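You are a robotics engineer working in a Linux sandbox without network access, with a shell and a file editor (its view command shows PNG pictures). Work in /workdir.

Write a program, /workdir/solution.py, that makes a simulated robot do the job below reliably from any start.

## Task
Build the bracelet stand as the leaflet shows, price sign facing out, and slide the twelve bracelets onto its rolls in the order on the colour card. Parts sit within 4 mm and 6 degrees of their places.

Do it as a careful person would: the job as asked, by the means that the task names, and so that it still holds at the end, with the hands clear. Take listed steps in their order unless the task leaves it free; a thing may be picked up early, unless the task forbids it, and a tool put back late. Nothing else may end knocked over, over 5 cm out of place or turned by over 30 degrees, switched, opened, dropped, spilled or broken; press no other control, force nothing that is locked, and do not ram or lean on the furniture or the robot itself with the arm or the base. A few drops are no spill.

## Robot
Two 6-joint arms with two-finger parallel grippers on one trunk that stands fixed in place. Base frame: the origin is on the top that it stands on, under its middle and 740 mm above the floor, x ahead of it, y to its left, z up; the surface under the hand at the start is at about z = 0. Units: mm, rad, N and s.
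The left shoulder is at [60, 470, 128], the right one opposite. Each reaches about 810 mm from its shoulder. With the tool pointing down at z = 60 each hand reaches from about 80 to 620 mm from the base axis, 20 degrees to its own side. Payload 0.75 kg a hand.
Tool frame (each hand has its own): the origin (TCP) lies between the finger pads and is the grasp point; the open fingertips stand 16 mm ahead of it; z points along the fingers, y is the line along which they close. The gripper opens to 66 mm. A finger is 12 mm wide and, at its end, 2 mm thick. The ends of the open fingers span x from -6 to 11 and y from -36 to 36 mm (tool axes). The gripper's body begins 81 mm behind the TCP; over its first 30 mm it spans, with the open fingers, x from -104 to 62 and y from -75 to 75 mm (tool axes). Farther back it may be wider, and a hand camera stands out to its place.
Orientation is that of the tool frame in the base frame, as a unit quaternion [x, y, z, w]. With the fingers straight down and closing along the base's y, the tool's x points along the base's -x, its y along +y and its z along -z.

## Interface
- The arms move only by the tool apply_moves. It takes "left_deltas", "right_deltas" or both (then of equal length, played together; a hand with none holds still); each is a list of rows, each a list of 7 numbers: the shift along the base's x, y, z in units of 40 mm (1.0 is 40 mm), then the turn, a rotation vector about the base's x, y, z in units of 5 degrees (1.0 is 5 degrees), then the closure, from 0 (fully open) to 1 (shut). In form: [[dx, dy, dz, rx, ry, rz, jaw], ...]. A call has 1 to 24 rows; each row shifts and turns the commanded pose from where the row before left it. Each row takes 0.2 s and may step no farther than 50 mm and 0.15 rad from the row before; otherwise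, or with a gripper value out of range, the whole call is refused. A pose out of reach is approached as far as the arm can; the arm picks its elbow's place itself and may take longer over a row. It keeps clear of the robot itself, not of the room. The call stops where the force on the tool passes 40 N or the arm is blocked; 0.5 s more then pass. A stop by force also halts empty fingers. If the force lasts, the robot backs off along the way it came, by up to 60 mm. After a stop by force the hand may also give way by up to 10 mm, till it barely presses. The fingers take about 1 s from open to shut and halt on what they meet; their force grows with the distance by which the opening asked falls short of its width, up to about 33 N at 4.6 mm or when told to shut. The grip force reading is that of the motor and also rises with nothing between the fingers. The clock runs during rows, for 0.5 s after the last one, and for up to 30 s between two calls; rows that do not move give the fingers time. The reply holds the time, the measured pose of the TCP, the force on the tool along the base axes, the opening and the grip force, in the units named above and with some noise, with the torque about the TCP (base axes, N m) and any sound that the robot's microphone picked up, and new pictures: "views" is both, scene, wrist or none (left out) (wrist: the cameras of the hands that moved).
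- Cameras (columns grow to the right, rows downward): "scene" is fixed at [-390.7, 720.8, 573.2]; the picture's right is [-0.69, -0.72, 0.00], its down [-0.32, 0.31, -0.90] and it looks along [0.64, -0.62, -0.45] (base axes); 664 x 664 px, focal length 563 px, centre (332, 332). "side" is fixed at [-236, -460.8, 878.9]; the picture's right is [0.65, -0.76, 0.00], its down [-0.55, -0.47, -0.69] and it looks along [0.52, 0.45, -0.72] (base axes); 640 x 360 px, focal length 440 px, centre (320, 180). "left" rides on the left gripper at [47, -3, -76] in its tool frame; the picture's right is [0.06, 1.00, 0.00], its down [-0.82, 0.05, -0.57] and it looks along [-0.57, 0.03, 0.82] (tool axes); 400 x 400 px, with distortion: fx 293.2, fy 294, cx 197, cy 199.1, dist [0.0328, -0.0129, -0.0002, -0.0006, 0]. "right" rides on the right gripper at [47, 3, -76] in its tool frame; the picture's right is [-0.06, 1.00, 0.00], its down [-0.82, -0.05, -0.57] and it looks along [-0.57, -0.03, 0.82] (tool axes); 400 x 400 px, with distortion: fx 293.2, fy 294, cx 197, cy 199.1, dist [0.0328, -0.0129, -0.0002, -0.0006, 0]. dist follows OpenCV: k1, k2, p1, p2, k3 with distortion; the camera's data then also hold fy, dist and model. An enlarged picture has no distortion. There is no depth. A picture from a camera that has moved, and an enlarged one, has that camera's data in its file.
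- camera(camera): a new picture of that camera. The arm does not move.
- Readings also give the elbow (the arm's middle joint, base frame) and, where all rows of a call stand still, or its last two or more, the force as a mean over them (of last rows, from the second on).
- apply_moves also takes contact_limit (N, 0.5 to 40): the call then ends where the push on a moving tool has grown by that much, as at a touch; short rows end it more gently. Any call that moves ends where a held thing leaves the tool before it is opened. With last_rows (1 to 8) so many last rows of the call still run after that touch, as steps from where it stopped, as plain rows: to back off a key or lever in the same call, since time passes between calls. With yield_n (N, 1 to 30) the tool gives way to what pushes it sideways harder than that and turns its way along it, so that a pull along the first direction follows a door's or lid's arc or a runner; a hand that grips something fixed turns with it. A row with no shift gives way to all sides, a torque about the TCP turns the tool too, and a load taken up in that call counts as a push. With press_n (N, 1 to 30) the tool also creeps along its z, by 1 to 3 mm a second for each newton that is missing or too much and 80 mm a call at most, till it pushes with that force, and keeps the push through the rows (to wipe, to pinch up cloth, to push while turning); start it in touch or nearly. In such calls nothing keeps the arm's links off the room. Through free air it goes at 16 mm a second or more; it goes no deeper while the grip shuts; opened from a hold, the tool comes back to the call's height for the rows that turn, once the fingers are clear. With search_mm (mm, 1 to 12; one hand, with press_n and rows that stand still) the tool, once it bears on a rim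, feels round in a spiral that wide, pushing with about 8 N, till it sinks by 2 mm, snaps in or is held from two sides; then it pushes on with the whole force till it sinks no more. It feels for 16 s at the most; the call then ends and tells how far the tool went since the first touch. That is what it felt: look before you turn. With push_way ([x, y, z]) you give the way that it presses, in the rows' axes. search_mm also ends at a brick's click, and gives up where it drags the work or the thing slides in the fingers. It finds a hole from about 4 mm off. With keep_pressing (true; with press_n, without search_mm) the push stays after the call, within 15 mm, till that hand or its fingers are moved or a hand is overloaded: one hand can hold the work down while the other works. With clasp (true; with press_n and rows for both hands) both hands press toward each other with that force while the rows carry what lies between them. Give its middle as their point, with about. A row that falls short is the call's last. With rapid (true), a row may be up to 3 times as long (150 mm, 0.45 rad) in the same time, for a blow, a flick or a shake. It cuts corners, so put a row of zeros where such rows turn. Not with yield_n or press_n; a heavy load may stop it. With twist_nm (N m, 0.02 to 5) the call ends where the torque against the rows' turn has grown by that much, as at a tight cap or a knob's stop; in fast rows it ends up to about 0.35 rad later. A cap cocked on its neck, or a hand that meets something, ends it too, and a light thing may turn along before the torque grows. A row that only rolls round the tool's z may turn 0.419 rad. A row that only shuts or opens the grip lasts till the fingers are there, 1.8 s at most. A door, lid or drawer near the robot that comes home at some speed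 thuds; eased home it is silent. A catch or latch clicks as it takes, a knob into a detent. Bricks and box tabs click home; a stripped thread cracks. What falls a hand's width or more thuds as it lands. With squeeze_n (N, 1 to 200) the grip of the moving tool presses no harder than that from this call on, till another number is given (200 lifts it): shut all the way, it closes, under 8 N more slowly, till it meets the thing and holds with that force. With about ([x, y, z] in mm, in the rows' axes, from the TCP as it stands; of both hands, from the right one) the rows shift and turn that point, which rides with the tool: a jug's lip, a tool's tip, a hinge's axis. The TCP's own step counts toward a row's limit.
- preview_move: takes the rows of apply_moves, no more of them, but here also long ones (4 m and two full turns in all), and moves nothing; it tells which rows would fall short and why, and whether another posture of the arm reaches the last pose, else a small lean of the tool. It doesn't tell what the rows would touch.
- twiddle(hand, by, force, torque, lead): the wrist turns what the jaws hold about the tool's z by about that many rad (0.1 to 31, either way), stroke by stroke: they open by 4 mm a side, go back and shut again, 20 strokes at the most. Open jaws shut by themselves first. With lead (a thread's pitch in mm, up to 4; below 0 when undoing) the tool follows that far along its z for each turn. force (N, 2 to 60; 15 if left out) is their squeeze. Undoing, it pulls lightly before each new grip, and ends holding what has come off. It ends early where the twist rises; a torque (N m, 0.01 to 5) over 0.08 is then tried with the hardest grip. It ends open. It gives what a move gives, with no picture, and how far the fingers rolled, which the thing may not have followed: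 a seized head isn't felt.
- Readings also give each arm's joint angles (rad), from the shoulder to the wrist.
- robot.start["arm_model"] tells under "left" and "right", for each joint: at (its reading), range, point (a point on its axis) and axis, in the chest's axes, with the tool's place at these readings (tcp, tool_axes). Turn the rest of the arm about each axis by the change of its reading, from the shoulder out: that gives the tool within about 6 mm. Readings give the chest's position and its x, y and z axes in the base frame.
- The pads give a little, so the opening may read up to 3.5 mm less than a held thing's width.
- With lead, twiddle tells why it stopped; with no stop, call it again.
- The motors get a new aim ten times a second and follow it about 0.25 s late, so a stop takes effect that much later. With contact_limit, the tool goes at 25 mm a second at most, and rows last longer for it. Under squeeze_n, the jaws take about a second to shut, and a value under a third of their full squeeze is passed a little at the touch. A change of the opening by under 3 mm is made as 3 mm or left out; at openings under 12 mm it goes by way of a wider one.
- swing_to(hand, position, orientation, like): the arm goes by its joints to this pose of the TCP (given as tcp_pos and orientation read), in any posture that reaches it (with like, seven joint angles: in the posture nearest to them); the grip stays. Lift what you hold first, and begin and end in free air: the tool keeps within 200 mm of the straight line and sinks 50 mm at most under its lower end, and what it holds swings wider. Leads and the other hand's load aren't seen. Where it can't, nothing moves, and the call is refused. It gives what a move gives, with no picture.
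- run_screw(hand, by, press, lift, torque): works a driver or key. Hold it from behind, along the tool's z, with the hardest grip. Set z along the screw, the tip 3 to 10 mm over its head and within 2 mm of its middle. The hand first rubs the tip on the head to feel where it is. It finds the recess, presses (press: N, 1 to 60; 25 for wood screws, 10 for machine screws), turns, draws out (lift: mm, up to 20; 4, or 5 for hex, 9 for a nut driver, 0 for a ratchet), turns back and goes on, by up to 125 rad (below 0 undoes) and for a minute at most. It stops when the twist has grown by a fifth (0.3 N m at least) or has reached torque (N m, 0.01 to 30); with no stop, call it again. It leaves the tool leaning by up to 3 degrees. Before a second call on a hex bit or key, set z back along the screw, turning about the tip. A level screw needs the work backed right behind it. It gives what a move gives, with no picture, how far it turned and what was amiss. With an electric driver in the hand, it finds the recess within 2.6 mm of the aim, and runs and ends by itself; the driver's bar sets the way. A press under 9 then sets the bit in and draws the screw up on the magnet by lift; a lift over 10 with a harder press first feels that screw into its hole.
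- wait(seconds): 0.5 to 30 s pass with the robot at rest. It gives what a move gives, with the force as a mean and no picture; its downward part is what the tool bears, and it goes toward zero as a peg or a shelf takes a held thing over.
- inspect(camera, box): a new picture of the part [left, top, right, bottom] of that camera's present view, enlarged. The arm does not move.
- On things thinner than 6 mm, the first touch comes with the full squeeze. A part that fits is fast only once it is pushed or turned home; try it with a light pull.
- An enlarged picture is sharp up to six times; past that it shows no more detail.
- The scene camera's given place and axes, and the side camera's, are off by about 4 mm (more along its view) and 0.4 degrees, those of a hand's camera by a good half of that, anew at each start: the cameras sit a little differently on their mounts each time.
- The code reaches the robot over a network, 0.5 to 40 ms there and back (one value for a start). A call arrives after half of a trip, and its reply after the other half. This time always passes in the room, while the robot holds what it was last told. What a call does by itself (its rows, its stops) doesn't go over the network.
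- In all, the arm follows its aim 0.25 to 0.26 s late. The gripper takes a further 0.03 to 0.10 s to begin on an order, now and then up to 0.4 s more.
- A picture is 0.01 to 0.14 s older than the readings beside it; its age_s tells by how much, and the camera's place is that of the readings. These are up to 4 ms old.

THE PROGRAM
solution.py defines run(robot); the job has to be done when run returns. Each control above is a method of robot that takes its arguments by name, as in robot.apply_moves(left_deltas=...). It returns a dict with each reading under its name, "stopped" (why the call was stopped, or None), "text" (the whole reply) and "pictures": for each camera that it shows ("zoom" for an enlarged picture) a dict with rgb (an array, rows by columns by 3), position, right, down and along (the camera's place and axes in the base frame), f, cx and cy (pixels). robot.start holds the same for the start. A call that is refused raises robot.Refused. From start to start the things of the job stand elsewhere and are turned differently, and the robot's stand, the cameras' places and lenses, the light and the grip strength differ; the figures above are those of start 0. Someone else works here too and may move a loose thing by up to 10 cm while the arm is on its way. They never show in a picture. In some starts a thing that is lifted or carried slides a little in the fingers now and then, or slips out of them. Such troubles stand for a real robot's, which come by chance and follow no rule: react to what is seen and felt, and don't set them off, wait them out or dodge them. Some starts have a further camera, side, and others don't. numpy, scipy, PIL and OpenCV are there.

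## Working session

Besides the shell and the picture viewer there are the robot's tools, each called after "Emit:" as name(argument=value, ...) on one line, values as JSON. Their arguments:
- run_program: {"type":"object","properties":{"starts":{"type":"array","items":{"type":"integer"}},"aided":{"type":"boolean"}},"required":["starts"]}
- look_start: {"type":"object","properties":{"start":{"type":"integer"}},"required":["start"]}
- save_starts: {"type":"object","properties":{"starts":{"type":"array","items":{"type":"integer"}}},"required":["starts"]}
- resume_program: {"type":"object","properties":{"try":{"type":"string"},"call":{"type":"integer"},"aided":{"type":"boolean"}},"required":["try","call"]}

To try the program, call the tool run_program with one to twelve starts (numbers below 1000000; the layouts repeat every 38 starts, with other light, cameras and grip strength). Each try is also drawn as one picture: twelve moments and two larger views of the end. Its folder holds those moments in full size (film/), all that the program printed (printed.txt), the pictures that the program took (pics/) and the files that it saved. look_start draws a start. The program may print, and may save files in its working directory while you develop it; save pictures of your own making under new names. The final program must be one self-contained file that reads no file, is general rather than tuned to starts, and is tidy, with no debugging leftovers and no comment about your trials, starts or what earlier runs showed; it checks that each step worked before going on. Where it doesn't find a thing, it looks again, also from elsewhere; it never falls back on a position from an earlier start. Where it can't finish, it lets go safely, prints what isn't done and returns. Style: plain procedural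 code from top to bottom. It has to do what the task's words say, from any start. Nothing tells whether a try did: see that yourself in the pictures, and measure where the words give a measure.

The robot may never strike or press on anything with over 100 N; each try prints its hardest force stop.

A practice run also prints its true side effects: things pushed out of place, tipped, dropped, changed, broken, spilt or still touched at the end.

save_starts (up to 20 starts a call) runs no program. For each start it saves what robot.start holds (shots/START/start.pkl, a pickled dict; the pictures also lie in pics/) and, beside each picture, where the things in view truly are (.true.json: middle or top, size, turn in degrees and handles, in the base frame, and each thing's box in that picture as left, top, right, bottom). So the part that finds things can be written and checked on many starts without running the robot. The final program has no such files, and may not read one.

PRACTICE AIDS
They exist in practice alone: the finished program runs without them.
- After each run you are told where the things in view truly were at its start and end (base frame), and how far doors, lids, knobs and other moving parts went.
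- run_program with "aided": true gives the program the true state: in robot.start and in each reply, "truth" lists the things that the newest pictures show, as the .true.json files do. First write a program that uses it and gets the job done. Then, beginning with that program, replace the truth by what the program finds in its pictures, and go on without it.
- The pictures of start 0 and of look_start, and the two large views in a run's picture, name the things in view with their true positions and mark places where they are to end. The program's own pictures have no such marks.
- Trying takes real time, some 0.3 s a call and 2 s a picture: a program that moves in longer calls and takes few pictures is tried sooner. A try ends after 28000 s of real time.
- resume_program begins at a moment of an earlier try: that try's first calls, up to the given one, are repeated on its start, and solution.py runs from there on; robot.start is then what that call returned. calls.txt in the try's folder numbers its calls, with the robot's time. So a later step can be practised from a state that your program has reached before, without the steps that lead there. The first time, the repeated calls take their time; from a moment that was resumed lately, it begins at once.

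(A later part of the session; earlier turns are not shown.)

```bash
cd /workdir; ls; wc -l src/*.py; cat tmp/build.py; cat tmp/hooks.py
```

```text
pics
runs
shots
solution.py
src
start0
tmp
  205 src/a_geometry.py
   99 src/b_arms.py
  210 src/c_pictures.py
  134 src/d_find.py
   61 src/e_calib.py
  219 src/f_motion.py
   83 src/g_survey.py
   89 src/h_grasp.py
  200 src/i_watch.py
  154 src/j_handle.py
  256 src/k_build.py
  138 src/l_room.py
   67 src/m_main.py
 1915 total
"""build.py [final | test file]: assemble solution.py"""
import sys,glob,re
s=''.join(open(f).read() for f in sorted(glob.glob('/workdir/src/*.py')))
if len(sys.argv)>1 and sys.argv[1]=='final':
    s=''.join(l for l in s.splitlines(True) if not re.match(r'\s*(LOG|SHOW|dump)\(',l))
else:
    if len(sys.argv)>1: s+='\n\n'+open(sys.argv[1]).read()
    s+=open('/workdir/tmp/hooks.py').read()
compile(s,'solution.py','exec'); open('/workdir/solution.py','w').write(s); print(len(s.splitlines()),'lines')


import sys, builtins, pickle, time, traceback, os
np.set_printoptions(precision=2, suppress=True, linewidth=170)
_OUT = open('out.txt', 'w'); _N = [0, 0]; _T0 = time.time(); TRUTH = {}; _KEEP = []
def LOG(*a): builtins.print('[%d]' % _N[0], *a, file=_OUT, flush=True)
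def SHOW(pic, tag, things=None):
    im = pic['rgb'][..., ::-1].clip(0, 255).astype(np.uint8).copy(); eye = pic['pose'][:3, 3]
    for t in (THINGS if things is None else things):
        if t['kind'] in ('trunk', 'foot'): continue
        P, W = edge_points(t, eye, max(.5, 5 * norm(t['pose'][:3, 3] - eye) / pic['f'])); s = in_sight(pic, P, THINGS)
        for u in project(pic, P[s])[0]: cv2.circle(im, tuple(np.int32(u * 16)), 8, (0, 255, 0), -1, cv2.LINE_AA, 4)
    _N[1] += 1; cv2.imwrite('v%03d_%s.jpg' % (_N[1], tag.replace(' ', '_')), im, [cv2.IMWRITE_JPEG_QUALITY, 88]); LOG('   view', _N[1], tag)
def print(*a): LOG('PRINT', *a)
_call = call
def call(control, **a):
    r = _call(control, **a); _N[0] += 1
    if r.get('truth'): TRUTH['now'] = r['truth']
    if 'out of reach' in r['text'] or 'heard' in r['text'] or 'sound' in r['text']:
        LOG('TEXT', [l for l in r['text'].split('\n') if 'out of reach' in l or 'heard' in l or 'sound' in l])
    return r
def truth(name, near=None):
    c = [t for t in TRUTH.get('now', []) if name in t['name']]
    if near is not None: c = sorted(c, key=lambda t: norm(np.array(t['centre']) - near))[:1]
    return [(t['centre'], t['yaw'], t.get('tilt')) for t in c]
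def dump(name='state.pkl', jobs=None):
    pickle.dump(dict(JOBS=jobs, THINGS=THINGS, JOINT_ERROR=JOINT_ERROR, CAMERA_MOUNT=CAMERA_MOUNT, TABLE_TINT=TABLE_TINT, JAW=JAW, AIM=AIM, READINGS=READINGS, N=_N[0]), open(name, 'wb'))
_run = run
def run(robot):
    try: _run(robot)
    except Exception: LOG(traceback.format_exc()); builtins.print(traceback.format_exc()[-600:])
    dump(); LOG('real time', round(time.time() - _T0), 'cpu', round(time.process_time()))
def restore(path):
    S = pickle.load(open(path, 'rb'))
    THINGS[:] = S['THINGS']; _N[0] = S['N']
    for t in THINGS: t.setdefault('lost', False); t.setdefault('failed grasps', [])
    for k, v in S.items():
        if k not in ('THINGS', 'N', 'READINGS', 'JOBS'): globals()[k].update(v)
    return S.get('JOBS')
def begin(robot, path=None):
    global ROBOT
    ROBOT = robot; READINGS.update({k: v for k, v in robot.start.items() if k.startswith(HANDS)})
    if path: return restore(path)
def kind_of(kind): return [t for t in THINGS if t['kind'] == kind]
_align = align; _REC = []; _PIC = {}
def align(things, pictures, spread, others=None):
    res = _align(things, pictures, spread, others)
    if sys._getframe(1).f_code.co_name in ('refit', 'steady'):
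        for p in pictures:
            if id(p['rgb']) not in _PIC: _PIC[id(p['rgb'])] = p['rgb'], p['rgb'].clip(0, 255).round().astype(np.uint8)
        _REC.append(dict(N=_N[0], things=[dict(t) for t in things], others=[dict(t) for t in others], spread=spread, res=res, tint=dict(TABLE_TINT),
                         pictures=[dict(p, rgb=_PIC[id(p['rgb'])][1], paints={}) for p in pictures]))
    return res
_run2 = run
def run(robot):
    _run2(robot); pickle.dump(_REC, open('aligns.pkl', 'wb'))
_call3 = call; _MOT = []
def call(control, **a):
    before = {h: read_joints(h) for h in HANDS}
    r = _call3(control, **a)
    _MOT.append(dict(N=_N[0], control=control, args=a, before=before, after={h: read_joints(h) for h in HANDS}, clock=r.get('clock'), stopped=r.get('stopped'), short='out of reach' in r['text'],
                     held={h: held_by(h) and held_by(h)['kind'] for h in HANDS}, force={h: READINGS[h + '_ft_force'] for h in HANDS}, who=[f.name for f in traceback.extract_stack()[-5:-1]]))
    return r
_run3 = run
def run(robot):
    _run3(robot); pickle.dump(_MOT, open('motion.pkl', 'wb'))
```

```bash
cd /workdir; cat src/a_geometry.py src/b_arms.py src/f_motion.py
```

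```text
"""Builds the bracelet stand and threads the twelve bracelets onto its rolls.

The hand cameras find every part by its colour and edges. Both arms are calibrated on the
stand's base, each part is looked at again just before it is taken, and each placement is
measured before the next step begins. Lengths are in mm, poses are 4 x 4 matrices.
"""
import cv2
import numpy as np
from numpy.linalg import inv, norm
from scipy.ndimage import gaussian_filter1d
from scipy.optimize import least_squares
from scipy.spatial.distance import cdist
from scipy.spatial.transform import Rotation

DEG = np.pi / 180
X, Y, Z = np.eye(3)
HANDS = ('left', 'right')
RANDOM = np.random.default_rng(0)


class Setback(Exception):
    """A step did not work out and has to be tried afresh."""


# ---------------------------------------------------------------- poses

def frame(shift=(0, 0, 0), rotation=(0, 0, 0)):
    shift, rotation = np.broadcast_arrays(np.asarray(shift, float), np.asarray(rotation, float))
    pose = np.zeros(shift.shape[:-1] + (4, 4))
    pose[..., :3, :3] = Rotation.from_rotvec(rotation.reshape(-1, 3).copy()).as_matrix().reshape(shift.shape + (3,))
    pose[..., :3, 3] = shift
    pose[..., 3, 3] = 1
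    return pose


def turn(axis, angle):
    return frame(rotation=np.multiply.outer(angle, axis))


def apply(pose, points):
    return np.asarray(points, float) @ np.swapaxes(pose[..., :3, :3], -1, -2) + pose[..., None, :3, 3]


def difference(start, end):
    """Shift and rotation vector, in the room's axes, that lead from one pose to another."""
    rotation = end[..., :3, :3] @ np.swapaxes(start[..., :3, :3], -1, -2)
    shift = end[..., :3, 3] - start[..., :3, 3]
    return np.concatenate([shift, Rotation.from_matrix(rotation).as_rotvec()], -1)


def motion_about(centre, step):
    return frame(centre + step[..., :3], step[..., 3:]) @ frame(-centre)


def unit(vectors):
    return vectors / (norm(vectors, axis=-1, keepdims=True) + 1e-12)


# ---------------------------------------------------------------- the things

COLOURS = ('red', 'orange', 'yellow', 'green', 'teal', 'purple')
BORE = 25
ROUNDING = {'box': 0, 'rod': 5, 'ring': 1.5}
CARD_BARS = [(x, 0, z) for z in (-49, 12.5) for x in (-74.5, -52, -29, 29, 52, 74.5)]

# Each part: form, centre, half sizes, paint. Round parts lie along x.
PARTS = {
    'base': [('box', (0, 0, 1.25), (70, 105, 13.75), 'walnut')],
    'short post': [('box', (0, 0, -8.5), (11, 11, 42.5), 'oak'), ('box', (0, 0, 41.5), (7, 7, 7.5), 'oak')],
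    'tall post': [('box', (0, 0, -8.5), (11, 11, 80), 'oak'), ('box', (0, 0, 79), (7, 7, 7.5), 'oak')],
    'roll': [('box', (0, 0, 0), (16, 21, 21), 'oak'), ('rod', (0, 0, 0), (92, 18, 18), 'velvet')],
    'bracelet': [('ring', (0, 0, 0), (10, 28, 28), None)],
    'sign': [('box', (0, 0, 0), (30, 8, 22.5), 'walnut')],
    'holder': [('box', (0, 0, 0), (60, 25, 12), 'oak')],
    'rack': [('box', (0, 0, 0), (95, 30, 7), 'pale')],
    'card': [('box', (0, 0, 0), (100, 1, 75), 'pale')] + [('box', bar, (9, 1, 18), 'coloured') for bar in CARD_BARS],
    'leaflet': [('box', (0, 25, 0), (212, 26, 148.5), 'pale')],
    'sheet': [('box', (0, 0, 0), (210, 0.5, 148.5), 'pale')],
    'foot': [('rod', (0, 0, 0), (55, 113, 113), 'velvet')],
    'trunk': [('rod', (0, 0, 0), (400, 55, 55), 'velvet')],
}
IN_HOLDER = {'holder': (0, 0, 0), 'short post': (32, 0, 45), 'tall post': (-32, 0, 82.5)}
PARTS['full holder'] = [(form, np.add(centre, place), half, name)
                        for kind, place in IN_HOLDER.items() for form, centre, half, name in PARTS[kind]]
# The ways in which a thing can rest on the table.
LYING, LEANING = turn(Y, 90 * DEG), turn(X, -30 * DEG)
RESTS = {
    'base': [frame(15 * Z)],
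    'full holder': [frame(12 * Z)],
    'short post': [frame(11 * Z) @ LYING, frame(57 * Z)],
    'tall post': [frame(11 * Z) @ LYING, frame(94.5 * Z)],
    'roll': [frame(21 * Z)],
    'bracelet': [frame(10 * Z) @ LYING, frame(28.5 * Z)],
    'sign': [frame(22.5 * Z), frame(8 * Z) @ turn(X, 90 * DEG), frame(30 * Z) @ LYING],
    'rack': [frame(7 * Z)],
    'card': [frame(65 * Z) @ LEANING],
    'leaflet': [frame(132.6 * Z) @ LEANING],
}
PUT_DOWN = {kind: np.array(RESTS[kind]) for kind in ('short post', 'tall post', 'sign', 'bracelet')}
PUT_DOWN['roll'] = RESTS['roll'][0] @ turn(X, np.arange(4) * 90 * DEG)
LOOSE = (*PUT_DOWN, 'holder', 'rack')
# Openings and labels in the faces: centre and half sizes.
POCKETS = {
    'base': [((0, -35, 15), (11.5, 11.5, 0)), ((0, 65, 15), (11.5, 11.5, 0)), ((0, -85, 15), (30.5, 8.5, 0))],
    'holder': [((x, 0, 12), (12.7, 12.7, 0)) for x in (-32, 32)],
    'rack': [((x, 0, 7), (11, 23.5, 0)) for x in range(-75, 76, 30)],
    'roll': [((0, 0, -21), (7.8, 7.8, 0))],
    'sign': [((0, -8, 10.3), (28.7, 0, 11.7))],
}
THINGS = []


def add_thing(kind, pose, colour=None):
    THINGS.append({'kind': kind, 'pose': pose, 'colour': colour, 'hand': None, 'fitted': False, 'lost': False,
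                   'on': None, 'failed grasps': []})


def all_but(*left_out):
    return [thing for thing in THINGS if not any(thing is other for other in left_out)]


def radius_of(kind):
    return max(norm(np.abs(centre) + half) for _, centre, half, _ in PARTS[kind])


def corners_of(form, centre, half):
    angles = np.arange(12) * np.pi / 6
    section = np.c_[np.cos(angles), np.sin(angles)] if form != 'box' else np.array([(1, 1), (1, -1), (-1, 1), (-1, -1)])
    return centre + np.array([(x, y, z) for x in (-1, 0, 1) for y, z in section]) * half


def distance_to(thing, points):
    """Signed distance from points to a thing's surface."""
    local = apply(inv(thing['pose']), points)
    nearest = np.inf
    for form, centre, half, _ in PARTS[thing['kind']]:
        beyond = np.abs(local - centre) - half
        if form != 'box':
            radial = np.hypot(local[..., 1], local[..., 2])
            outward = radial - half[1] if form == 'rod' else np.maximum(radial - half[1], BORE - radial)
            beyond = np.stack([beyond[..., 0], outward], -1)
        nearest = np.minimum(nearest, norm(np.maximum(beyond, 0), axis=-1) + np.minimum(beyond.max(-1), 0))
    return nearest


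def in_the_way(thing, eye, points, skin=0.25):
    """Whether a thing cuts the lines of sight from the eye to the points."""
    to_local = inv(thing['pose'])
    start = apply(to_local, [eye])[0]
    rays = apply(to_local, points) - start + 1e-9
    cut = np.zeros(len(rays), bool)
    for form, centre, half, _ in PARTS[thing['kind']]:
        origin, half = start - centre, half - ROUNDING[form] * X - skin
        low, high = (-half - origin) / rays, (half - origin) / rays
        enter = np.maximum(np.minimum(low, high).max(1), 0)
        leave = np.minimum(np.maximum(low, high).min(1), 1)
        if form != 'box':
            square = (rays[:, 1:] ** 2).sum(1)
            middle = -(rays[:, 1:] @ origin[1:]) / square
            chord = np.sqrt(np.maximum(middle ** 2 - (origin[1:] @ origin[1:] - half[1] ** 2) / square, 0))
            enter, leave = np.maximum(enter, middle - chord), np.minimum(leave, middle + chord)
        solid = enter < leave
        if form == 'ring':
            solid &= np.maximum(*[norm(origin[1:] + t[:, None] * rays[:, 1:], axis=1) for t in (enter, leave)]) > BORE + skin
        cut |= solid
    return cut


def edge_points(thing, eye, spacing):
    """Points along a thing's edges and outlines, with the edges' directions."""
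    eye = apply(inv(thing['pose']), [eye])[0]
    points, ways = [], []

    def line(centre, axis, half):
        reach = half - min(spacing / 2, half / 2)
        steps = np.linspace(-reach, reach, int(2 * reach / spacing) + 2)
        points.append(centre + np.outer(steps, axis))
        ways.append(np.tile(axis, (len(steps), 1)))

    def rim(core, side, flank, rounding):
        angles = np.linspace(0, 2 * np.pi, int(2 * np.pi * core[1] / spacing) + 8, endpoint=False)
        radial = np.c_[angles * 0, np.cos(angles), np.sin(angles)]
        centres, along = side * core[0] * X + core[1] * radial, np.cross(X, radial)
        normals = unit(np.cross(centres - eye, along))
        normals *= np.sign(normals[:, :1] * side)
        shown = (normals * radial).sum(1) * flank > 0
        points.append((centres + rounding * normals)[shown])
        ways.append(along[shown])

    openings = [('box', centre, half, None) for centre, half in POCKETS.get(thing['kind'], [])]
    for form, centre, half, _ in PARTS[thing['kind']] + openings:
        if form == 'box':
            for a, b, c in ((0, 1, 2), (1, 2, 0), (2, 0, 1)):
                for corner in {(s * half[b], t * half[c]) for s in (-1, 1) for t in (-1, 1)} if half[a] > 1 else ():
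                    line(centre + corner @ np.eye(3)[[b, c]], np.eye(3)[a], half[a])
            continue
        rounding, spread = ROUNDING[form], np.arccos(min(1, half[1] / (norm(eye[1:]) + 1e-9)))
        for side in (-1, 1):
            angle = np.arctan2(eye[2], eye[1]) + side * spread
            if spread > 0:
                line(half[1] * np.array([0, np.cos(angle), np.sin(angle)]), X, half[0] - rounding)
            rim((half[0] - rounding, half[1] - rounding), side, 1, rounding)
            if form == 'ring':
                rim((half[0] - rounding, BORE + rounding), side, -1, rounding)
    return apply(thing['pose'], np.vstack(points)), np.vstack(ways) @ thing['pose'][:3, :3].T


# ---------------------------------------------------------------- the arms

SHOULDER = {'left': np.array([60, 470, 128.]), 'right': np.array([60, -470, 128.])}
JOINT_SIGNS = {'left': np.array([-1, 1, 1, -1, 1, -1]), 'right': np.ones(6)}
JOINT_LOW = np.array([-2.6, -1.7, 0.6, -2.85, 0.22, -2.8])
JOINT_HIGH = np.array([2.6, 1.1, 2.95, 2.85, 2.08, 2.8])
# By how much friction makes each joint trail its aim.
TRAIL = np.array([2.3, 9.5, 6.5, 4.5, 3.3, 2.5]) / 1000
FLANGE = turn(Y, 90 * DEG) @ frame((0, 0, 199.7))
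# The edges of a finger as the hand's camera sees them; y counts from the pad.
FINGER_OUTLINE = np.array([(18.9, 22.8, -35), (8.23, 0.29, 17.26), (-1.85, 0.02, 16.59), (-25.7, 6.53, -50)])

READINGS = {}
AIM = {}
JAW = {hand: 0.0 for hand in HANDS}
JOINT_ERROR = {hand: np.zeros(6) for hand in HANDS}
CAMERA_MOUNT = {'left': frame((47.1, -3.0, -75.1), (-0.48991, -0.46186, 1.45909)),
                'right': frame((46.8, 3.2, -75.5), (-0.46855, -0.49781, 1.57433))}


def links(hand, q):
    """Poses of the forearm and the tool."""
    upper = frame(SHOULDER[hand]) @ turn(Z, q[..., 0]) @ turn(Y, q[..., 1])
    fore = upper @ frame((60, 0, 300)) @ turn(Y, q[..., 2] - np.pi / 2)
    tool = fore @ frame((300, 0, 0)) @ turn(X, q[..., 3]) @ turn(Y, q[..., 4]) @ turn(X, q[..., 5]) @ FLANGE
    return fore, tool


def forward(hand, q):
    return links(hand, q)[1]


def inverse(hand, tool):
    """Joint angles for tool poses; poses beyond reach give a straight elbow, which is out of range."""
    wrist = tool @ inv(FLANGE)
    x, y, z = np.moveaxis(wrist[..., :3, 3] - SHOULDER[hand], -1, 0)
    out, upper = np.hypot(x, y), np.hypot(60, 300)
    span = np.hypot(out, z)
    rise = np.arctan2(z, out) + np.arccos(np.clip((span ** 2 + 60 ** 2) / (2 * upper * span), -1, 1))
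    heading, shoulder = np.arctan2(y, x), np.arctan2(300, 60) - rise
    pitch = -np.arctan2(z - upper * np.sin(rise), out - upper * np.cos(rise))
    rest = turn(Y, -pitch) @ turn(Z, -heading) @ wrist
    return np.stack([heading, shoulder, pitch + np.pi / 2 - shoulder, np.arctan2(rest[..., 1, 0], -rest[..., 2, 0]),
                     np.arccos(np.clip(rest[..., 0, 0], -1, 1)), np.arctan2(rest[..., 0, 1], rest[..., 0, 2])], -1)


def joint_room(q):
    """How far, in rad, the joint nearest to the end of its range is from it."""
    return np.minimum(q - JOINT_LOW, JOINT_HIGH - q).min(-1)


def read_joints(hand):
    """The joint readings, refined by the finer reading of the tool's place."""
    tool = forward(hand, np.array(READINGS[hand + '_joint angles'])[[0, 1, 3, 4, 5, 6]] * JOINT_SIGNS[hand])
    tool[:3, 3] = READINGS[hand + '_tcp_pos']
    return inverse(hand, tool)


def joints(hand):
    return read_joints(hand) + JOINT_ERROR[hand]


def tool_pose(hand):
    return forward(hand, joints(hand))


def gap(hand):
    return READINGS[hand + '_finger_gap']


def hand_balls(opening):
    """Balls (x, y, z, radius) that fill the gripper, in the tool's frame."""
    balls = [(x, y, -94, 19) for x in (-12, 12) for y in range(-60, 61, 30)]
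    balls += [(x, y, z, 17) for x, z in ((-97, -110), (-78, -119)) for y in (-10, 10)]
    balls += [(54, 0, -82, 14), (-50, 0, -125, 20), (0, 0, -135, 34), (0, 0, -170, 36), (0, 0, -205, 38)]
    for side in (-1, 1):
        balls.append((16, side * (opening / 2 + 20), -65, 18))
        for z in (15, 11, 5, -2, -11, -22, -36, -52, -68):
            radius = min(12.5, 1.2 + 0.21 * (17 - z))
            for x in np.linspace(radius - 2.5 - 0.35 * (17 - z), 8.5 + 0.2 * (17 - z) - radius, 3):
                balls.append((x, side * (opening / 2 + radius), z, radius))
    return np.array(balls, float)


def arm_balls(hand, q, in_hand):
    """Centres and radii of the balls that fill an arm and those given in its tool's frame."""
    forearm, tool = links(hand, q)
    centres = [apply(tool, in_hand[:, :3]), apply(forearm, np.outer(np.arange(0, 260, 50), X))]
    return np.concatenate(centres, -2), np.r_[in_hand[:, 3], 50, [38] * 5]


def present_balls(hand):
    return arm_balls(hand, joints(hand), hand_balls(gap(hand)))


def other(hand):
    return HANDS[hand == 'left']


# ---------------------------------------------------------------- moving

WALL, SIDE_WALLS = 690, 660
LIMITS = {'floor': 0, 'wall': WALL}


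def call(control, **arguments):
    reply = getattr(ROBOT, control)(**arguments)
    READINGS.update({name: value for name, value in reply.items() if name.startswith(HANDS)})
    for thing in THINGS:
        if thing['hand']:
            thing['pose'] = tool_pose(thing['hand']) @ thing['grip']
    return reply


def held_by(hand):
    return next((thing for thing in THINGS if thing['hand'] == hand), None)


def clearance(hand, q, in_hand, things, mind_other=True):
    """For each row of joint angles, the least distance of the arm from things, table, wall and other arm."""
    centres, radii = arm_balls(hand, q, in_hand)
    x, y, z = np.moveaxis(centres, -1, 0)
    room = np.min([z - LIMITS['floor'], LIMITS['wall'] - x, SIDE_WALLS - np.abs(y)], 0) - radii
    for thing in things:
        near = ((centres - thing['pose'][:3, 3]) ** 2).sum(-1) < (radius_of(thing['kind']) + radii + 30) ** 2
        if near.any():
            room[near] = np.minimum(room[near], distance_to(thing, centres[near]) - np.broadcast_to(radii, near.shape)[near])
    if mind_other:
        theirs, their_radii = present_balls(other(hand))
        mine, big = radii > 9, their_radii > 9
        apart = cdist(centres[:, mine].reshape(-1, 3), theirs[big]) - their_radii[big]
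        room[:, mine] = np.minimum(room[:, mine], apart.min(1).reshape(len(q), -1) - radii[mine] - 15)
    return room.min(1).clip(max=30)


def carried_balls(hand):
    """The gripper's balls and points on what it holds."""
    balls, thing = hand_balls(gap(hand)), held_by(hand)
    for form, centre, half, _ in PARTS[thing['kind']] if thing else ():
        corners = corners_of(form, centre, half)
        points = apply(thing['grip'], np.vstack([corners, (corners + np.roll(corners, 1, 0)) / 2, (corners + centre) / 2]))
        balls = np.vstack([balls, np.c_[points, np.zeros(len(points))]])
    return balls


def leg(hand, start, end, pace=1.0):
    """Joint angles for each row of a move that is straight in the joints and eases in and out."""
    poses = forward(hand, np.linspace(start, end, 21))
    steps = difference(poses[:-1], poses[1:])
    longest = max(norm(steps[:, :3], axis=1).max() / 44, norm(steps[:, 3:], axis=1).max() / 0.13)
    share = np.linspace(0, 1, int(20 * longest * 1.35 / pace) + 2)[1:]
    return start + np.outer(share - 0.35 * np.sin(2 * np.pi * share) / (2 * np.pi), end - start)


def route(hand, goal, margin=22):
    """A path in joint angles that keeps clear of everything, or None. Trees of free legs grow from both ends."""
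    balls, things = carried_balls(hand), all_but(held_by(hand))
    ends = np.array([joints(hand), goal])
    tools, tight = forward(hand, ends), clearance(hand, ends, balls, things)

    def is_clear(a, b):
        path = np.vstack([a, leg(hand, a, b, 0.4)])
        away = cdist(forward(hand, path)[:, :3, 3], tools[:, :3, 3]) + 30 * cdist(path, ends)
        return (clearance(hand, path, balls, things) >= np.minimum((tight - 2 + 0.15 * away).min(1), margin)).all()

    trees = [[[end]] for end in ends]
    for attempt in range(500):
        own, far = trees[attempt % 2], trees[1 - attempt % 2]
        branch = own[-1 if attempt < 10 else RANDOM.integers(len(own))]
        if attempt > 0:
            shift = 50 * Z if attempt < 10 else RANDOM.normal(30 * Z, 50)
            step = inverse(hand, frame(shift) @ forward(hand, branch[-1]))
            if attempt >= 10 and attempt % 3 or joint_room(step) < 0 or np.abs(step - branch[-1]).max() > 0.8:
                step = branch[-1] + RANDOM.uniform(0, 0.6) * (HOME[hand] - branch[-1]) + RANDOM.normal(0, 0.15, 6)
            if joint_room(step) < 0 or not is_clear(branch[-1], step):
                continue
            branch = branch + [step]
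            own.append(branch)
        nearest = min(far, key=lambda twig: norm(twig[-1] - branch[-1]) - 0.1 * len(twig))
        if is_clear(branch[-1], nearest[-1]):
            stops, legs = (branch + nearest[::-1])[::-1 if attempt % 2 else 1], []
            while len(stops) > 1:
                k = next(k for k in range(len(stops) - 1, 0, -1) if k == 1 or is_clear(stops[0], stops[k]))
                legs.append(leg(hand, stops[0], stops[k]))
                stops = stops[k:]
            return np.vstack(legs)
    return None


def play(paths, rest=0, in_touch=False, **options):
    """Sends the hands along paths of joint angles; tells whether they got to the end.

    In free air the rows count from where a hand is read to be, in touch from where it was last aimed.
    Each joint is aimed ahead by its trail while it moves, and is relieved of that at the end.
    """
    rows, count = {}, max(len(path) + 2 * bool(len(path)) for path in paths.values()) + rest
    for hand, path in paths.items():
        stops = np.vstack([AIM[hand] if in_touch else joints(hand), np.reshape(path, (-1, 6))])
        AIM[hand] = stops[-1] if len(path) else AIM.get(hand)
        aims = stops + TRAIL * np.clip(np.diff(stops, axis=0, prepend=stops[:1]) / 0.0007, -1, 1)
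        poses = forward(hand, np.vstack([aims, aims[-1], [stops[-1]] * count])[:count + 1] - JOINT_ERROR[hand])
        steps = difference(poses[:-1], poses[1:]) / np.repeat([40, 5 * DEG], 3)
        rows[hand + '_deltas'] = np.c_[steps.round(6), np.full(count, JAW[hand])].tolist()
    for first in range(0, count, 24):
        reply = call('apply_moves', **{name: part[first:first + 24] for name, part in rows.items()}, **options)
        if reply['stopped']:
            LOG('stopped:', reply['stopped'])
            AIM.update({hand: joints(hand) for hand in paths})
            return False
    return True


def travel(hand, goal):
    """Moves an arm through free air."""
    path = route(hand, goal)
    if path is None:
        raise Setback('no free way for the %s arm' % hand)
    follow(hand, path)


def follow(hand, path):
    if not play({hand: path}):
        raise Setback('the %s arm was stopped on its way' % hand)


def straight(hand, start, goals, speed):
    """Joint angles for each row of a move of the tool along straight lines; speed is in mm a row."""
    poses = [forward(hand, start)]
    for goal in goals:
        step = difference(poses[-1], goal)
        count = int(max(norm(step[:3]) / speed, norm(step[3:]) / min(0.06, speed / 150))) + 1
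        poses += list(motion_about(poses[-1][:3, 3], np.outer(np.arange(1, count + 1) / count, step)) @ poses[-1])
    path = inverse(hand, np.array(poses))
    if joint_room(path[1:]).min() < -0.14 or np.abs(np.diff(path, axis=0)).max() > 1:
        raise Setback('the %s arm cannot reach' % hand)
    return path[1:]


def move(hand, *goals, speed=20, in_touch=False, **options):
    path = straight(hand, AIM[hand] if in_touch else joints(hand), goals, speed)
    if not play({hand: path}, in_touch=in_touch, **options):
        raise Setback('the %s hand was stopped' % hand)


def ease(hand):
    """Takes the push off a hand that was aimed beyond what it touches."""
    move(hand, tool_pose(hand), speed=8, in_touch=True)


def settle(hand, goal, way, tolerance):
    """Brings the tool to a pose with every joint arriving as it will go on when the tool moves along way."""
    q = inverse(hand, goal)
    run_up = 0.006 * np.sign(inverse(hand, frame(10 * way) @ goal) - q)
    for _ in range(5):
        play({hand: [q - run_up, q - run_up, q - run_up / 2, q]})
        miss = difference(tool_pose(hand), goal)
        LOG('   settle', miss[:3].round(1), (miss[3:] / DEG).round(1))
        if norm(np.cross(miss[:3], way)) + 0.15 * abs(miss[:3] @ way) + 40 * norm(miss[3:]) < tolerance:
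            return


def set_jaw(hand, opening, **options):
    JAW[hand] = float(np.clip(1 - opening / 66, 0, 1))
    if opening == 0 or abs(gap(hand) - opening) > 2:
        play({hand: []}, rest=4, **options)


def view_from(hand, camera):
    """What is needed to tell which points a hand's camera would show from a pose."""
    view = {'pose': camera, 'f': 293, 'centre': np.array([198, 199]), 'hand': hand, 'gap': gap(hand),
            'rgb': np.empty((400, 400, 0)), 'balls': present_balls(other(hand))}
    return dict(view, free=free_pixels(view))


def look(hand, points=None):
    """A picture from a hand's camera; with points, an enlarged one of the part that holds them."""
    if points is None:
        return develop(hand, call('camera', camera=hand)['pictures'][hand])
    pixels = project(view_from(hand, tool_pose(hand) @ CAMERA_MOUNT[hand]), points)[0].clip(0, 399)
    half = int(np.clip(np.ptp(pixels, axis=0).max() / 2 + 15, 50, 199))
    left, top = (np.clip((pixels.min(0) + pixels.max(0)) / 2, half, 399 - half) - half).astype(int).tolist()
    return develop(hand, call('inspect', camera=hand, box=[left, top, left + 2 * half, top + 2 * half])['pictures']['zoom'])


def camera_poses(target, distance, heading, pitch, roll):
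    """Poses of a camera that looks at a target; pitch counts down from level, and roll 0 has the sky at the bottom."""
    heading, pitch, roll, distance = np.broadcast_arrays(heading, pitch, roll, distance)
    return (frame(target) @ turn(Z, heading) @ turn(Y, 90 * DEG + pitch) @ turn(Z, 90 * DEG + roll)
            @ frame(-np.multiply.outer(distance, Z)))


def survey_joints(hand, bearing, out, pitch, height):
    """The posture in which the camera hangs at a height, out from the shoulder, and looks outward and down."""
    heading = bearing * DEG * (1 if hand == 'right' else -1)
    tool = turn(Z, heading) @ turn(Y, (125 + pitch) * DEG)
    place = SHOULDER[hand] * (1, 1, 0) + (out * np.cos(heading), out * np.sin(heading), height)
    return inverse(hand, frame(place) @ tool @ frame(-CAMERA_MOUNT[hand][:3, 3]))


HOME = {hand: survey_joints(hand, 0, 190, 62, 380) for hand in HANDS}


def go_home(hand):
    if np.abs(joints(hand) - HOME[hand]).max() > 0.15:
        travel(hand, HOME[hand])


def viewpoints(hand, target, distances, pitches):
    """Postures, clear of everything, from which the camera has a target in the free half of its view."""
    grid = np.meshgrid(distances, np.arange(0, 360, 20) * DEG, np.array(pitches) * DEG, np.arange(0, 360, 45) * DEG)
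    cameras = camera_poses(target, *[axis.ravel() for axis in grid]) @ turn(X, -10 * DEG)
    q = inverse(hand, cameras @ inv(CAMERA_MOUNT[hand]))
    able = (joint_room(q) > 0.1) & (np.abs(q[:, 3]) < 2)
    q, cameras = q[able], cameras[able]
    clear = clearance(hand, q, carried_balls(hand), all_but(held_by(hand))) > 24 if len(q) else []
    return q[clear], cameras[clear]
```

```bash
cd /workdir; cat src/h_grasp.py src/i_watch.py
```

```text
# ---------------------------------------------------------------- choosing a grasp

STAND_OFF = 60
LIFT = 45 * Z


def grasp(point, closing, pointing, tilt, depth, width, dislike=0.0):
    """A way to hold a thing: the tool's pose in the thing's frame, tilted about the line of closing."""
    pose = frame(point)
    pose[:3, :3] = np.c_[np.cross(closing, pointing), closing, pointing]
    return {'pose': pose @ turn(Y, tilt * DEG) @ frame((-2.5, 0, -depth)), 'width': width, 'dislike': dislike}


def post_grasps(heights):
    return [grasp(height * Z, Y, -Z, tilt, 4, 22, abs(abs(tilt) - 35) / 40 + rank * 0.3)
            for rank, height in enumerate(heights) for tilt in (0, 20, -20, 35, -35, 50, -50, 65, -65, 80, -80)]


GRASPS = {
    'short post': post_grasps((5, 18)),
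    'tall post': post_grasps((5, 30, 55)),
    'roll': [grasp(2 * Z, Y, -Z, tilt, 4, 42, abs(tilt) / 45) for tilt in range(-45, 46, 15)]
    + [grasp(x * X, (0, np.cos(spin), np.sin(spin)), (0, np.sin(spin), -np.cos(spin)), tilt, 8, 36, 2 + abs(tilt) / 200)
       for x in (-30, 30) for tilt in (-45, -25, 0, 25, 45) for spin in np.arange(16) * 22.5 * DEG],
    'bracelet': [grasp(3.5 * np.cos(tilt * DEG) * X, Y, -X, tilt, 9, 56, abs(abs(tilt) - 25) / 45 + (0 < tilt < 50) * 1.5)
                 for tilt in range(-90, 91, 15)]
    + [grasp(4 * X + 26.5 * Y, Y, -X, tilt, 10, 3, 4) for tilt in (-40, -20, 0, 20, 40)],
    'sign': [grasp(14 * Z, side * X, -Z, tilt, 11, 60, abs(tilt) / 90) for side in (-1, 1) for tilt in range(-60, 61, 10)]
    + [grasp(12 * Z, side * Y, -Z, tilt, 8, 16, 1) for side in (-1, 1) for tilt in range(-60, 61, 15)],
}
# The turns after which a thing looks and fits as before.
QUARTERS = turn(Z, np.arange(4) * 90 * DEG)
SPINS = turn(X, np.arange(24) * 15 * DEG)
SYMMETRY = {'short post': QUARTERS, 'tall post': QUARTERS, 'roll': QUARTERS[::2], 'sign': QUARTERS[:1],
            'bracelet': np.concatenate([SPINS, QUARTERS[2] @ SPINS])}


def opening_for(width):
    return min(66, width + 20)


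def padded_balls(opening):
    """The gripper's balls, grown by how far each strays when the hand is tilted to right what it holds."""
    balls = hand_balls(opening)
    balls[:, 3] += 0.06 * (norm(balls[:, :3], axis=1) - 40).clip(0)
    return balls


def effort(hand, tools, width, carry, things):
    """How awkward it is to grip or let go at tool poses; the load comes or goes along carry."""
    cost = np.full(len(tools), np.inf)
    shares = np.array([0, 0.25, 0.6, 1])[:, None, None]
    empty, loaded = (inverse(hand, ways) for ways in (tools @ frame(-STAND_OFF * shares * Z), frame(shares * carry) @ tools))
    both = np.concatenate([empty, loaded])
    room = joint_room(both).min(0)
    able = (room > 0) & (np.ptp(both, axis=0).max(1) < 1.3)
    if able.any():
        clear = np.minimum(*[clearance(hand, q[:, able].reshape(-1, 6), padded_balls(opening), things, False).reshape(4, -1).min(0)
                             for q, opening in ((empty, opening_for(width)), (loaded, width + 4))])
        q = empty[0, able]
        cost[able] = (np.where(clear > 0.5, 4 / (clear.clip(0.5) + 1), np.inf) + 5 * (0.45 - room[able]).clip(0)
                      + 0.15 * np.abs(q[:, 3]) + 0.1 * np.abs(q[:, 5]))
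    return cost


def fits(kind, option):
    """Whether nothing but the pads touches a thing that is held in this way."""
    balls = hand_balls(option['width'] + 4)
    return (distance_to({'kind': kind, 'pose': inv(option['pose'])}, balls[:, :3]) > balls[:, 3]).all()


def best_grasp(hand, thing, lift, place, carry):
    """The cheapest way for a hand to take a thing and bring it to a place: its cost and the grasp."""
    turns, best = SYMMETRY[thing['kind']], (np.inf, None)
    others = all_but(thing, held_by(hand))
    for option in sorted(GRASPS[thing['kind']], key=lambda option: option['dislike']):
        if option['dislike'] > best[0] or not fits(thing['kind'], option):
            continue
        tools = thing['pose'] @ turns @ option['pose']
        taking = effort(hand, tools, option['width'], lift, others)
        taking += sum(1.5 * (norm(difference(tool, tools)[:, 3:], axis=1) < 0.5) for tool in thing['failed grasps'])
        cost = option['dislike'] + taking.min()
        if cost < best[0]:
            cost += effort(hand, place @ turns @ option['pose'], option['width'], carry, others).min()
        if cost < best[0]:
            best = cost, dict(option, pose=turns[taking.argmin()] @ option['pose'])
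    return best


# ---------------------------------------------------------------- keeping track of things

ON_TABLE = (10, 10, 1, 0.5, 0.5, 5)
LEAST_PAINT = {'holder': 0, 'sign': 0.25, 'bracelet': 0.3}
# What tells a thing's sides apart: the turns that leave its outline as it is, points on its mark and beside
# it, the way they face, and how much brighter the mark is.
MARKS = {'sign': (np.array([np.eye(4), *turn(np.eye(3), np.pi)]), [(x, -8, 12) for x in range(-20, 21, 4)],
                  [(x, -8, -10) for x in range(-20, 21, 4)], -Y, 1),
         'roll': (turn(X, np.arange(4) * 90 * DEG), [(x, y, -21) for x in (-4, 0, 4) for y in (-4, 0, 4)],
                  [(x, y, -21) for x in (-4, 0, 4) for y in (-14, 14)], -Z, -1)}


def the(kind):
    for thing in THINGS:
        if thing['kind'] == kind:
            return thing
    raise Setback('the %s was not found' % kind)


def name_of(thing):
    return ' '.join(filter(None, (thing['colour'], thing['kind'])))


def points_in(thing):
    spots = paint_spots(thing['kind'], thing['colour'])
    return apply(thing['pose'], np.vstack([cloud for name, cloud in spots.items() if name != 'bare']))


def set_pose(thing, pose):
    for part in THINGS:
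        if part['on'] is thing or part['fitted'] and thing['kind'] == 'base':
            part['pose'] = pose @ inv(thing['pose']) @ part['pose']
    thing['pose'] = pose
    if thing['hand']:
        thing['grip'] = inv(tool_pose(thing['hand'])) @ pose


def slid_pose(thing, pictures):
    """The pose to which a held thing has slid between the pads, to judge by its paint alone."""
    spots = paint_spots(thing['kind'], thing['colour'])
    layers = [{name: evidence(picture, name, [near for near in all_but(thing) if name in paints_of(near)]) for name in spots}
              for picture in pictures]
    spread, step = np.array([20, 2, 20, 0.02, 0.25, 0.02]), np.zeros(6)
    for narrowing in (1, 0.3):
        steps = step + RANDOM.normal(0, narrowing * spread, (1500, 6))
        poses = tool_pose(thing['hand']) @ frame(steps[:, :3], steps[:, 3:]) @ thing['grip']
        best = np.argmax(paint_scores(poses, spots, pictures, layers).mean(0) - 0.01 * norm(steps / spread, axis=1))
        step = steps[best]
    return poses[best]


def refit(thing, pictures, spread, guesses=()):
    """Corrects a thing's pose if the pictures show its edges and its paint near it, or near one of the guesses."""
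    best, others = (0, None, None), all_but(thing)
    for guess in guesses or [thing['pose']] + ([slid_pose(thing, pictures)] if thing['hand'] else []):
        motion, share, doubt = align([dict(thing, pose=guess)], pictures, spread, others)
        points, values = points_in(dict(thing, pose=motion @ guess)), [0]
        for picture in pictures:
            own = np.max([paint(picture, name) for name in paints_of(thing)], 0)
            values += list(pixel_values(own, project(picture, points)[0])[in_sight(picture, points, others)])
        LOG('   refit', name_of(thing), difference(thing['pose'], motion @ guess) / np.repeat([1, DEG], 3), 'share %.2f paint %.2f doubt %.2f' % (share, np.mean(values), doubt))
        if share > 0.6 and np.mean(values) >= LEAST_PAINT.get(thing['kind'], 0.45) * (1 if share < 0.8 else 0.4):
            best = max(best, (share + 0.3 * np.mean(values), motion @ guess, doubt), key=lambda fit: fit[0])
    if best[1] is not None:
        set_pose(thing, best[1])
        thing['doubt'] = best[2]
    return best[1] is not None


def steady(picture, things):
    """The picture with its camera's pose corrected so that it shows the things where they are known to be."""
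    for reach in (5, 12):
        motion, share, doubt = align(things, [picture], (reach, reach, reach, 1.5, 1.5, reach / 3), all_but(*things))
        LOG('   camera', difference(things[0]['pose'], motion @ things[0]['pose']) / np.repeat([1, DEG], 3), 'share %.2f doubt %.2f' % (share, doubt))
        if share > 0.65:
            return dict(picture, pose=inv(motion) @ picture['pose'], doubt=doubt)
    SHOW(picture, 'unsteady')
    things[0]['lost'] = True
    raise Setback('the %s is not where it was' % name_of(things[0]))


def mark_votes(thing, pictures):
    """For each side that could bear a thing's mark: above 0 if the pictures show it there, below 0 if they show none."""
    turns, mark, beside, facing, brighter = MARKS[thing['kind']]
    votes = np.zeros(len(turns))
    for k, pose in enumerate(thing['pose'] @ turns):
        for picture in pictures:
            points = [apply(pose, cloud) for cloud in (mark, beside)]
            seen = [in_sight(picture, cloud, all_but(thing)) for cloud in points]
            if unit(picture['pose'][:3, 3] - pose[:3, 3]) @ pose[:3, :3] @ facing > 0.25 and min(map(np.mean, seen)) > 0.4:
                light = [np.percentile(pixel_values(picture['rgb'][..., 1], project(picture, cloud[shown])[0]), 50 + 20 * brighter) + 5
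                         for cloud, shown in zip(points, seen)]
                votes[k] += np.clip(brighter * np.log(light[0] / light[1]) - 0.35, -0.35, 0.35)
    LOG('   votes', votes)
    return votes


def orient(thing, votes):
    """Turns a thing's pose so that its mark is on the likeliest side."""
    poses = thing['pose'] @ MARKS[thing['kind']][0]
    set_pose(thing, poses[np.argmax(votes + 0.01 * poses[:, 2, 2])])


def view_things(hand, groups, distances, pitches, unlike=()):
    """Takes a hand's camera to where it sees most of each group of points; a group comes with the thing it lies in."""
    target = np.mean([points.mean(0) for points, _ in groups], 0)
    q, cameras = viewpoints(hand, target, distances, pitches)
    cost = 0.06 * norm((q - joints(hand)) * (2, 2, 2, 1, 1, 0.7), axis=1) + norm(cameras[:, :3, 3] - target, axis=1) / 1500
    for picture in unlike:
        alike = unit(cameras[:, :3, 3] - target) @ unit(picture['pose'][:3, 3] - target)
        cost += np.interp(alike, (0.3, 0.8, 0.95), (0, 0.75, 3))
    view, ranked = view_from(hand, np.eye(4)), []
    for k in np.argsort(cost)[:150]:
        if len(ranked) < 4 or cost[k] < sorted(ranked)[3][0]:
            seen = [in_sight(dict(view, pose=cameras[k]), points, all_but(thing)).mean() for points, thing in groups]
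            ranked.append((cost[k] + 1.5 * (1 - min(seen)) + 0.5 * (1 - np.mean(seen)), k))
    for _, k in sorted(ranked)[:4]:
        path = route(hand, q[k])
        if path is not None:
            return follow(hand, path)
    raise Setback('the %s hand finds no place to look from' % hand)


def free_hand(point):
    """The empty hand that is nearer to a point; the other one makes room."""
    hand = min(HANDS, key=lambda hand: norm(SHOULDER[hand] - point) + 1000 * (held_by(hand) is not None))
    go_home(other(hand))
    return hand


def search(thing, guesses=()):
    """Finds a thing that has moved: at the guessed poses, around where it was, or anywhere on the table."""
    print('Looking for the', name_of(thing))
    around, pictures = thing['pose'][:3, 3] * (1, 1, 0) + RANDOM.normal(0, 45, (40, 3)) * (1, 1, 0) + 35 * Z, []
    hand = free_hand(around.mean(0))
    for attempt in range(5):
        if attempt < 3:
            view_things(hand, [(around, thing)], (300, 360), (50, 65, 80), pictures)
            pictures.append(look(hand))
        else:
            pictures += survey(SURVEYS[attempt - 3])
        SHOW(pictures[-1], 'search')
        if len(guesses) and attempt < 2 and refit(thing, pictures[-1:], (5, 5, 5, 2, 2, 4), guesses):
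            break
        if thing['kind'] == 'base':
            poses = [picture['pose'] @ picture['base'][0] for picture in pictures[-14:] if sight_base(picture)[1] > 0.05]
            pose = on_table(place_of(poses[0]), RESTS['base'][0]) if poses else None
        else:
            pose = find(thing['kind'], pictures, thing['colour'], all_but(thing))
        if pose is not None:
            set_pose(thing, pose)
            break
    else:
        raise Setback('the %s is nowhere to be seen' % name_of(thing))
    thing['lost'] = False


def locate(thing, hand):
    """Looks afresh at a loose thing and at what lies around it, from more sides if it has a mark to be found."""
    go_home(other(hand))
    pictures, votes = [], np.zeros(4)
    while len(pictures) < (3 if thing['kind'] in MARKS else 1) and votes.max() <= 0 and (votes < 0).sum() < 3:
        view_things(hand, [(points_in(thing), thing)], (230, 290), (40, 55) if thing['kind'] in MARKS else (55, 70, 82), pictures)
        picture = look(hand)
        pictures.append(picture)
        for near in all_but(thing) if len(pictures) == 1 else ():
            if near['kind'] in LOOSE and not near['fitted'] and distance_to(near, thing['pose'][None, :3, 3]) < 120:
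                if in_sight(picture, points_in(near), all_but(near)).mean() > 0.6 and not refit(near, [picture], ON_TABLE):
                    pose = find(near['kind'], [picture], near['colour'], all_but(near))
                    near['pose'] = near['pose'] if pose is None else pose
        if not refit(thing, [picture], ON_TABLE):
            SHOW(picture, 'missed')
            thing['lost'] = True
            raise Setback('the %s is not where it was' % name_of(thing))
        SHOW(picture, 'locate')
        votes += mark_votes(thing, [picture]) if thing['kind'] in MARKS else 0
    if thing['kind'] in MARKS:
        orient(thing, votes)


def measure(hand, things):
    """Measures things on or over the base from two sides or more. Tells whether the pictures show them all."""
    base, pictures = the('base'), []
    groups = [(points_in(thing), thing) for thing in things]
    groups.append((apply(base['pose'], RANDOM.uniform(-1, 1, (30, 3)) * (70, 105, 0) + 16 * Z), None))
    while len(pictures) < 4:
        view_things(hand, groups, (220, 280, 360), (20, 32, 45, 58), pictures)
        pictures.append(steady(look(hand, np.vstack([points for points, _ in groups])), [base]))
        shown = len(pictures) > 1 and all([refit(thing, pictures, (2, 2, 3, 1.5, 1.5, 3) if thing['hand'] is None
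                                                 else (6, 6, 6, 5, 5, 4)) for thing in things])
        if shown and things[-1]['doubt'] < 0.5:
            break
    go_home(hand)
    if shown and things[-1]['kind'] in MARKS:
        orient(things[-1], mark_votes(things[-1], pictures) + (0.3, 0, 0, 0))
    SHOW(pictures[0], 'measure')
    SHOW(pictures[-1], 'measure')
    return shown
```

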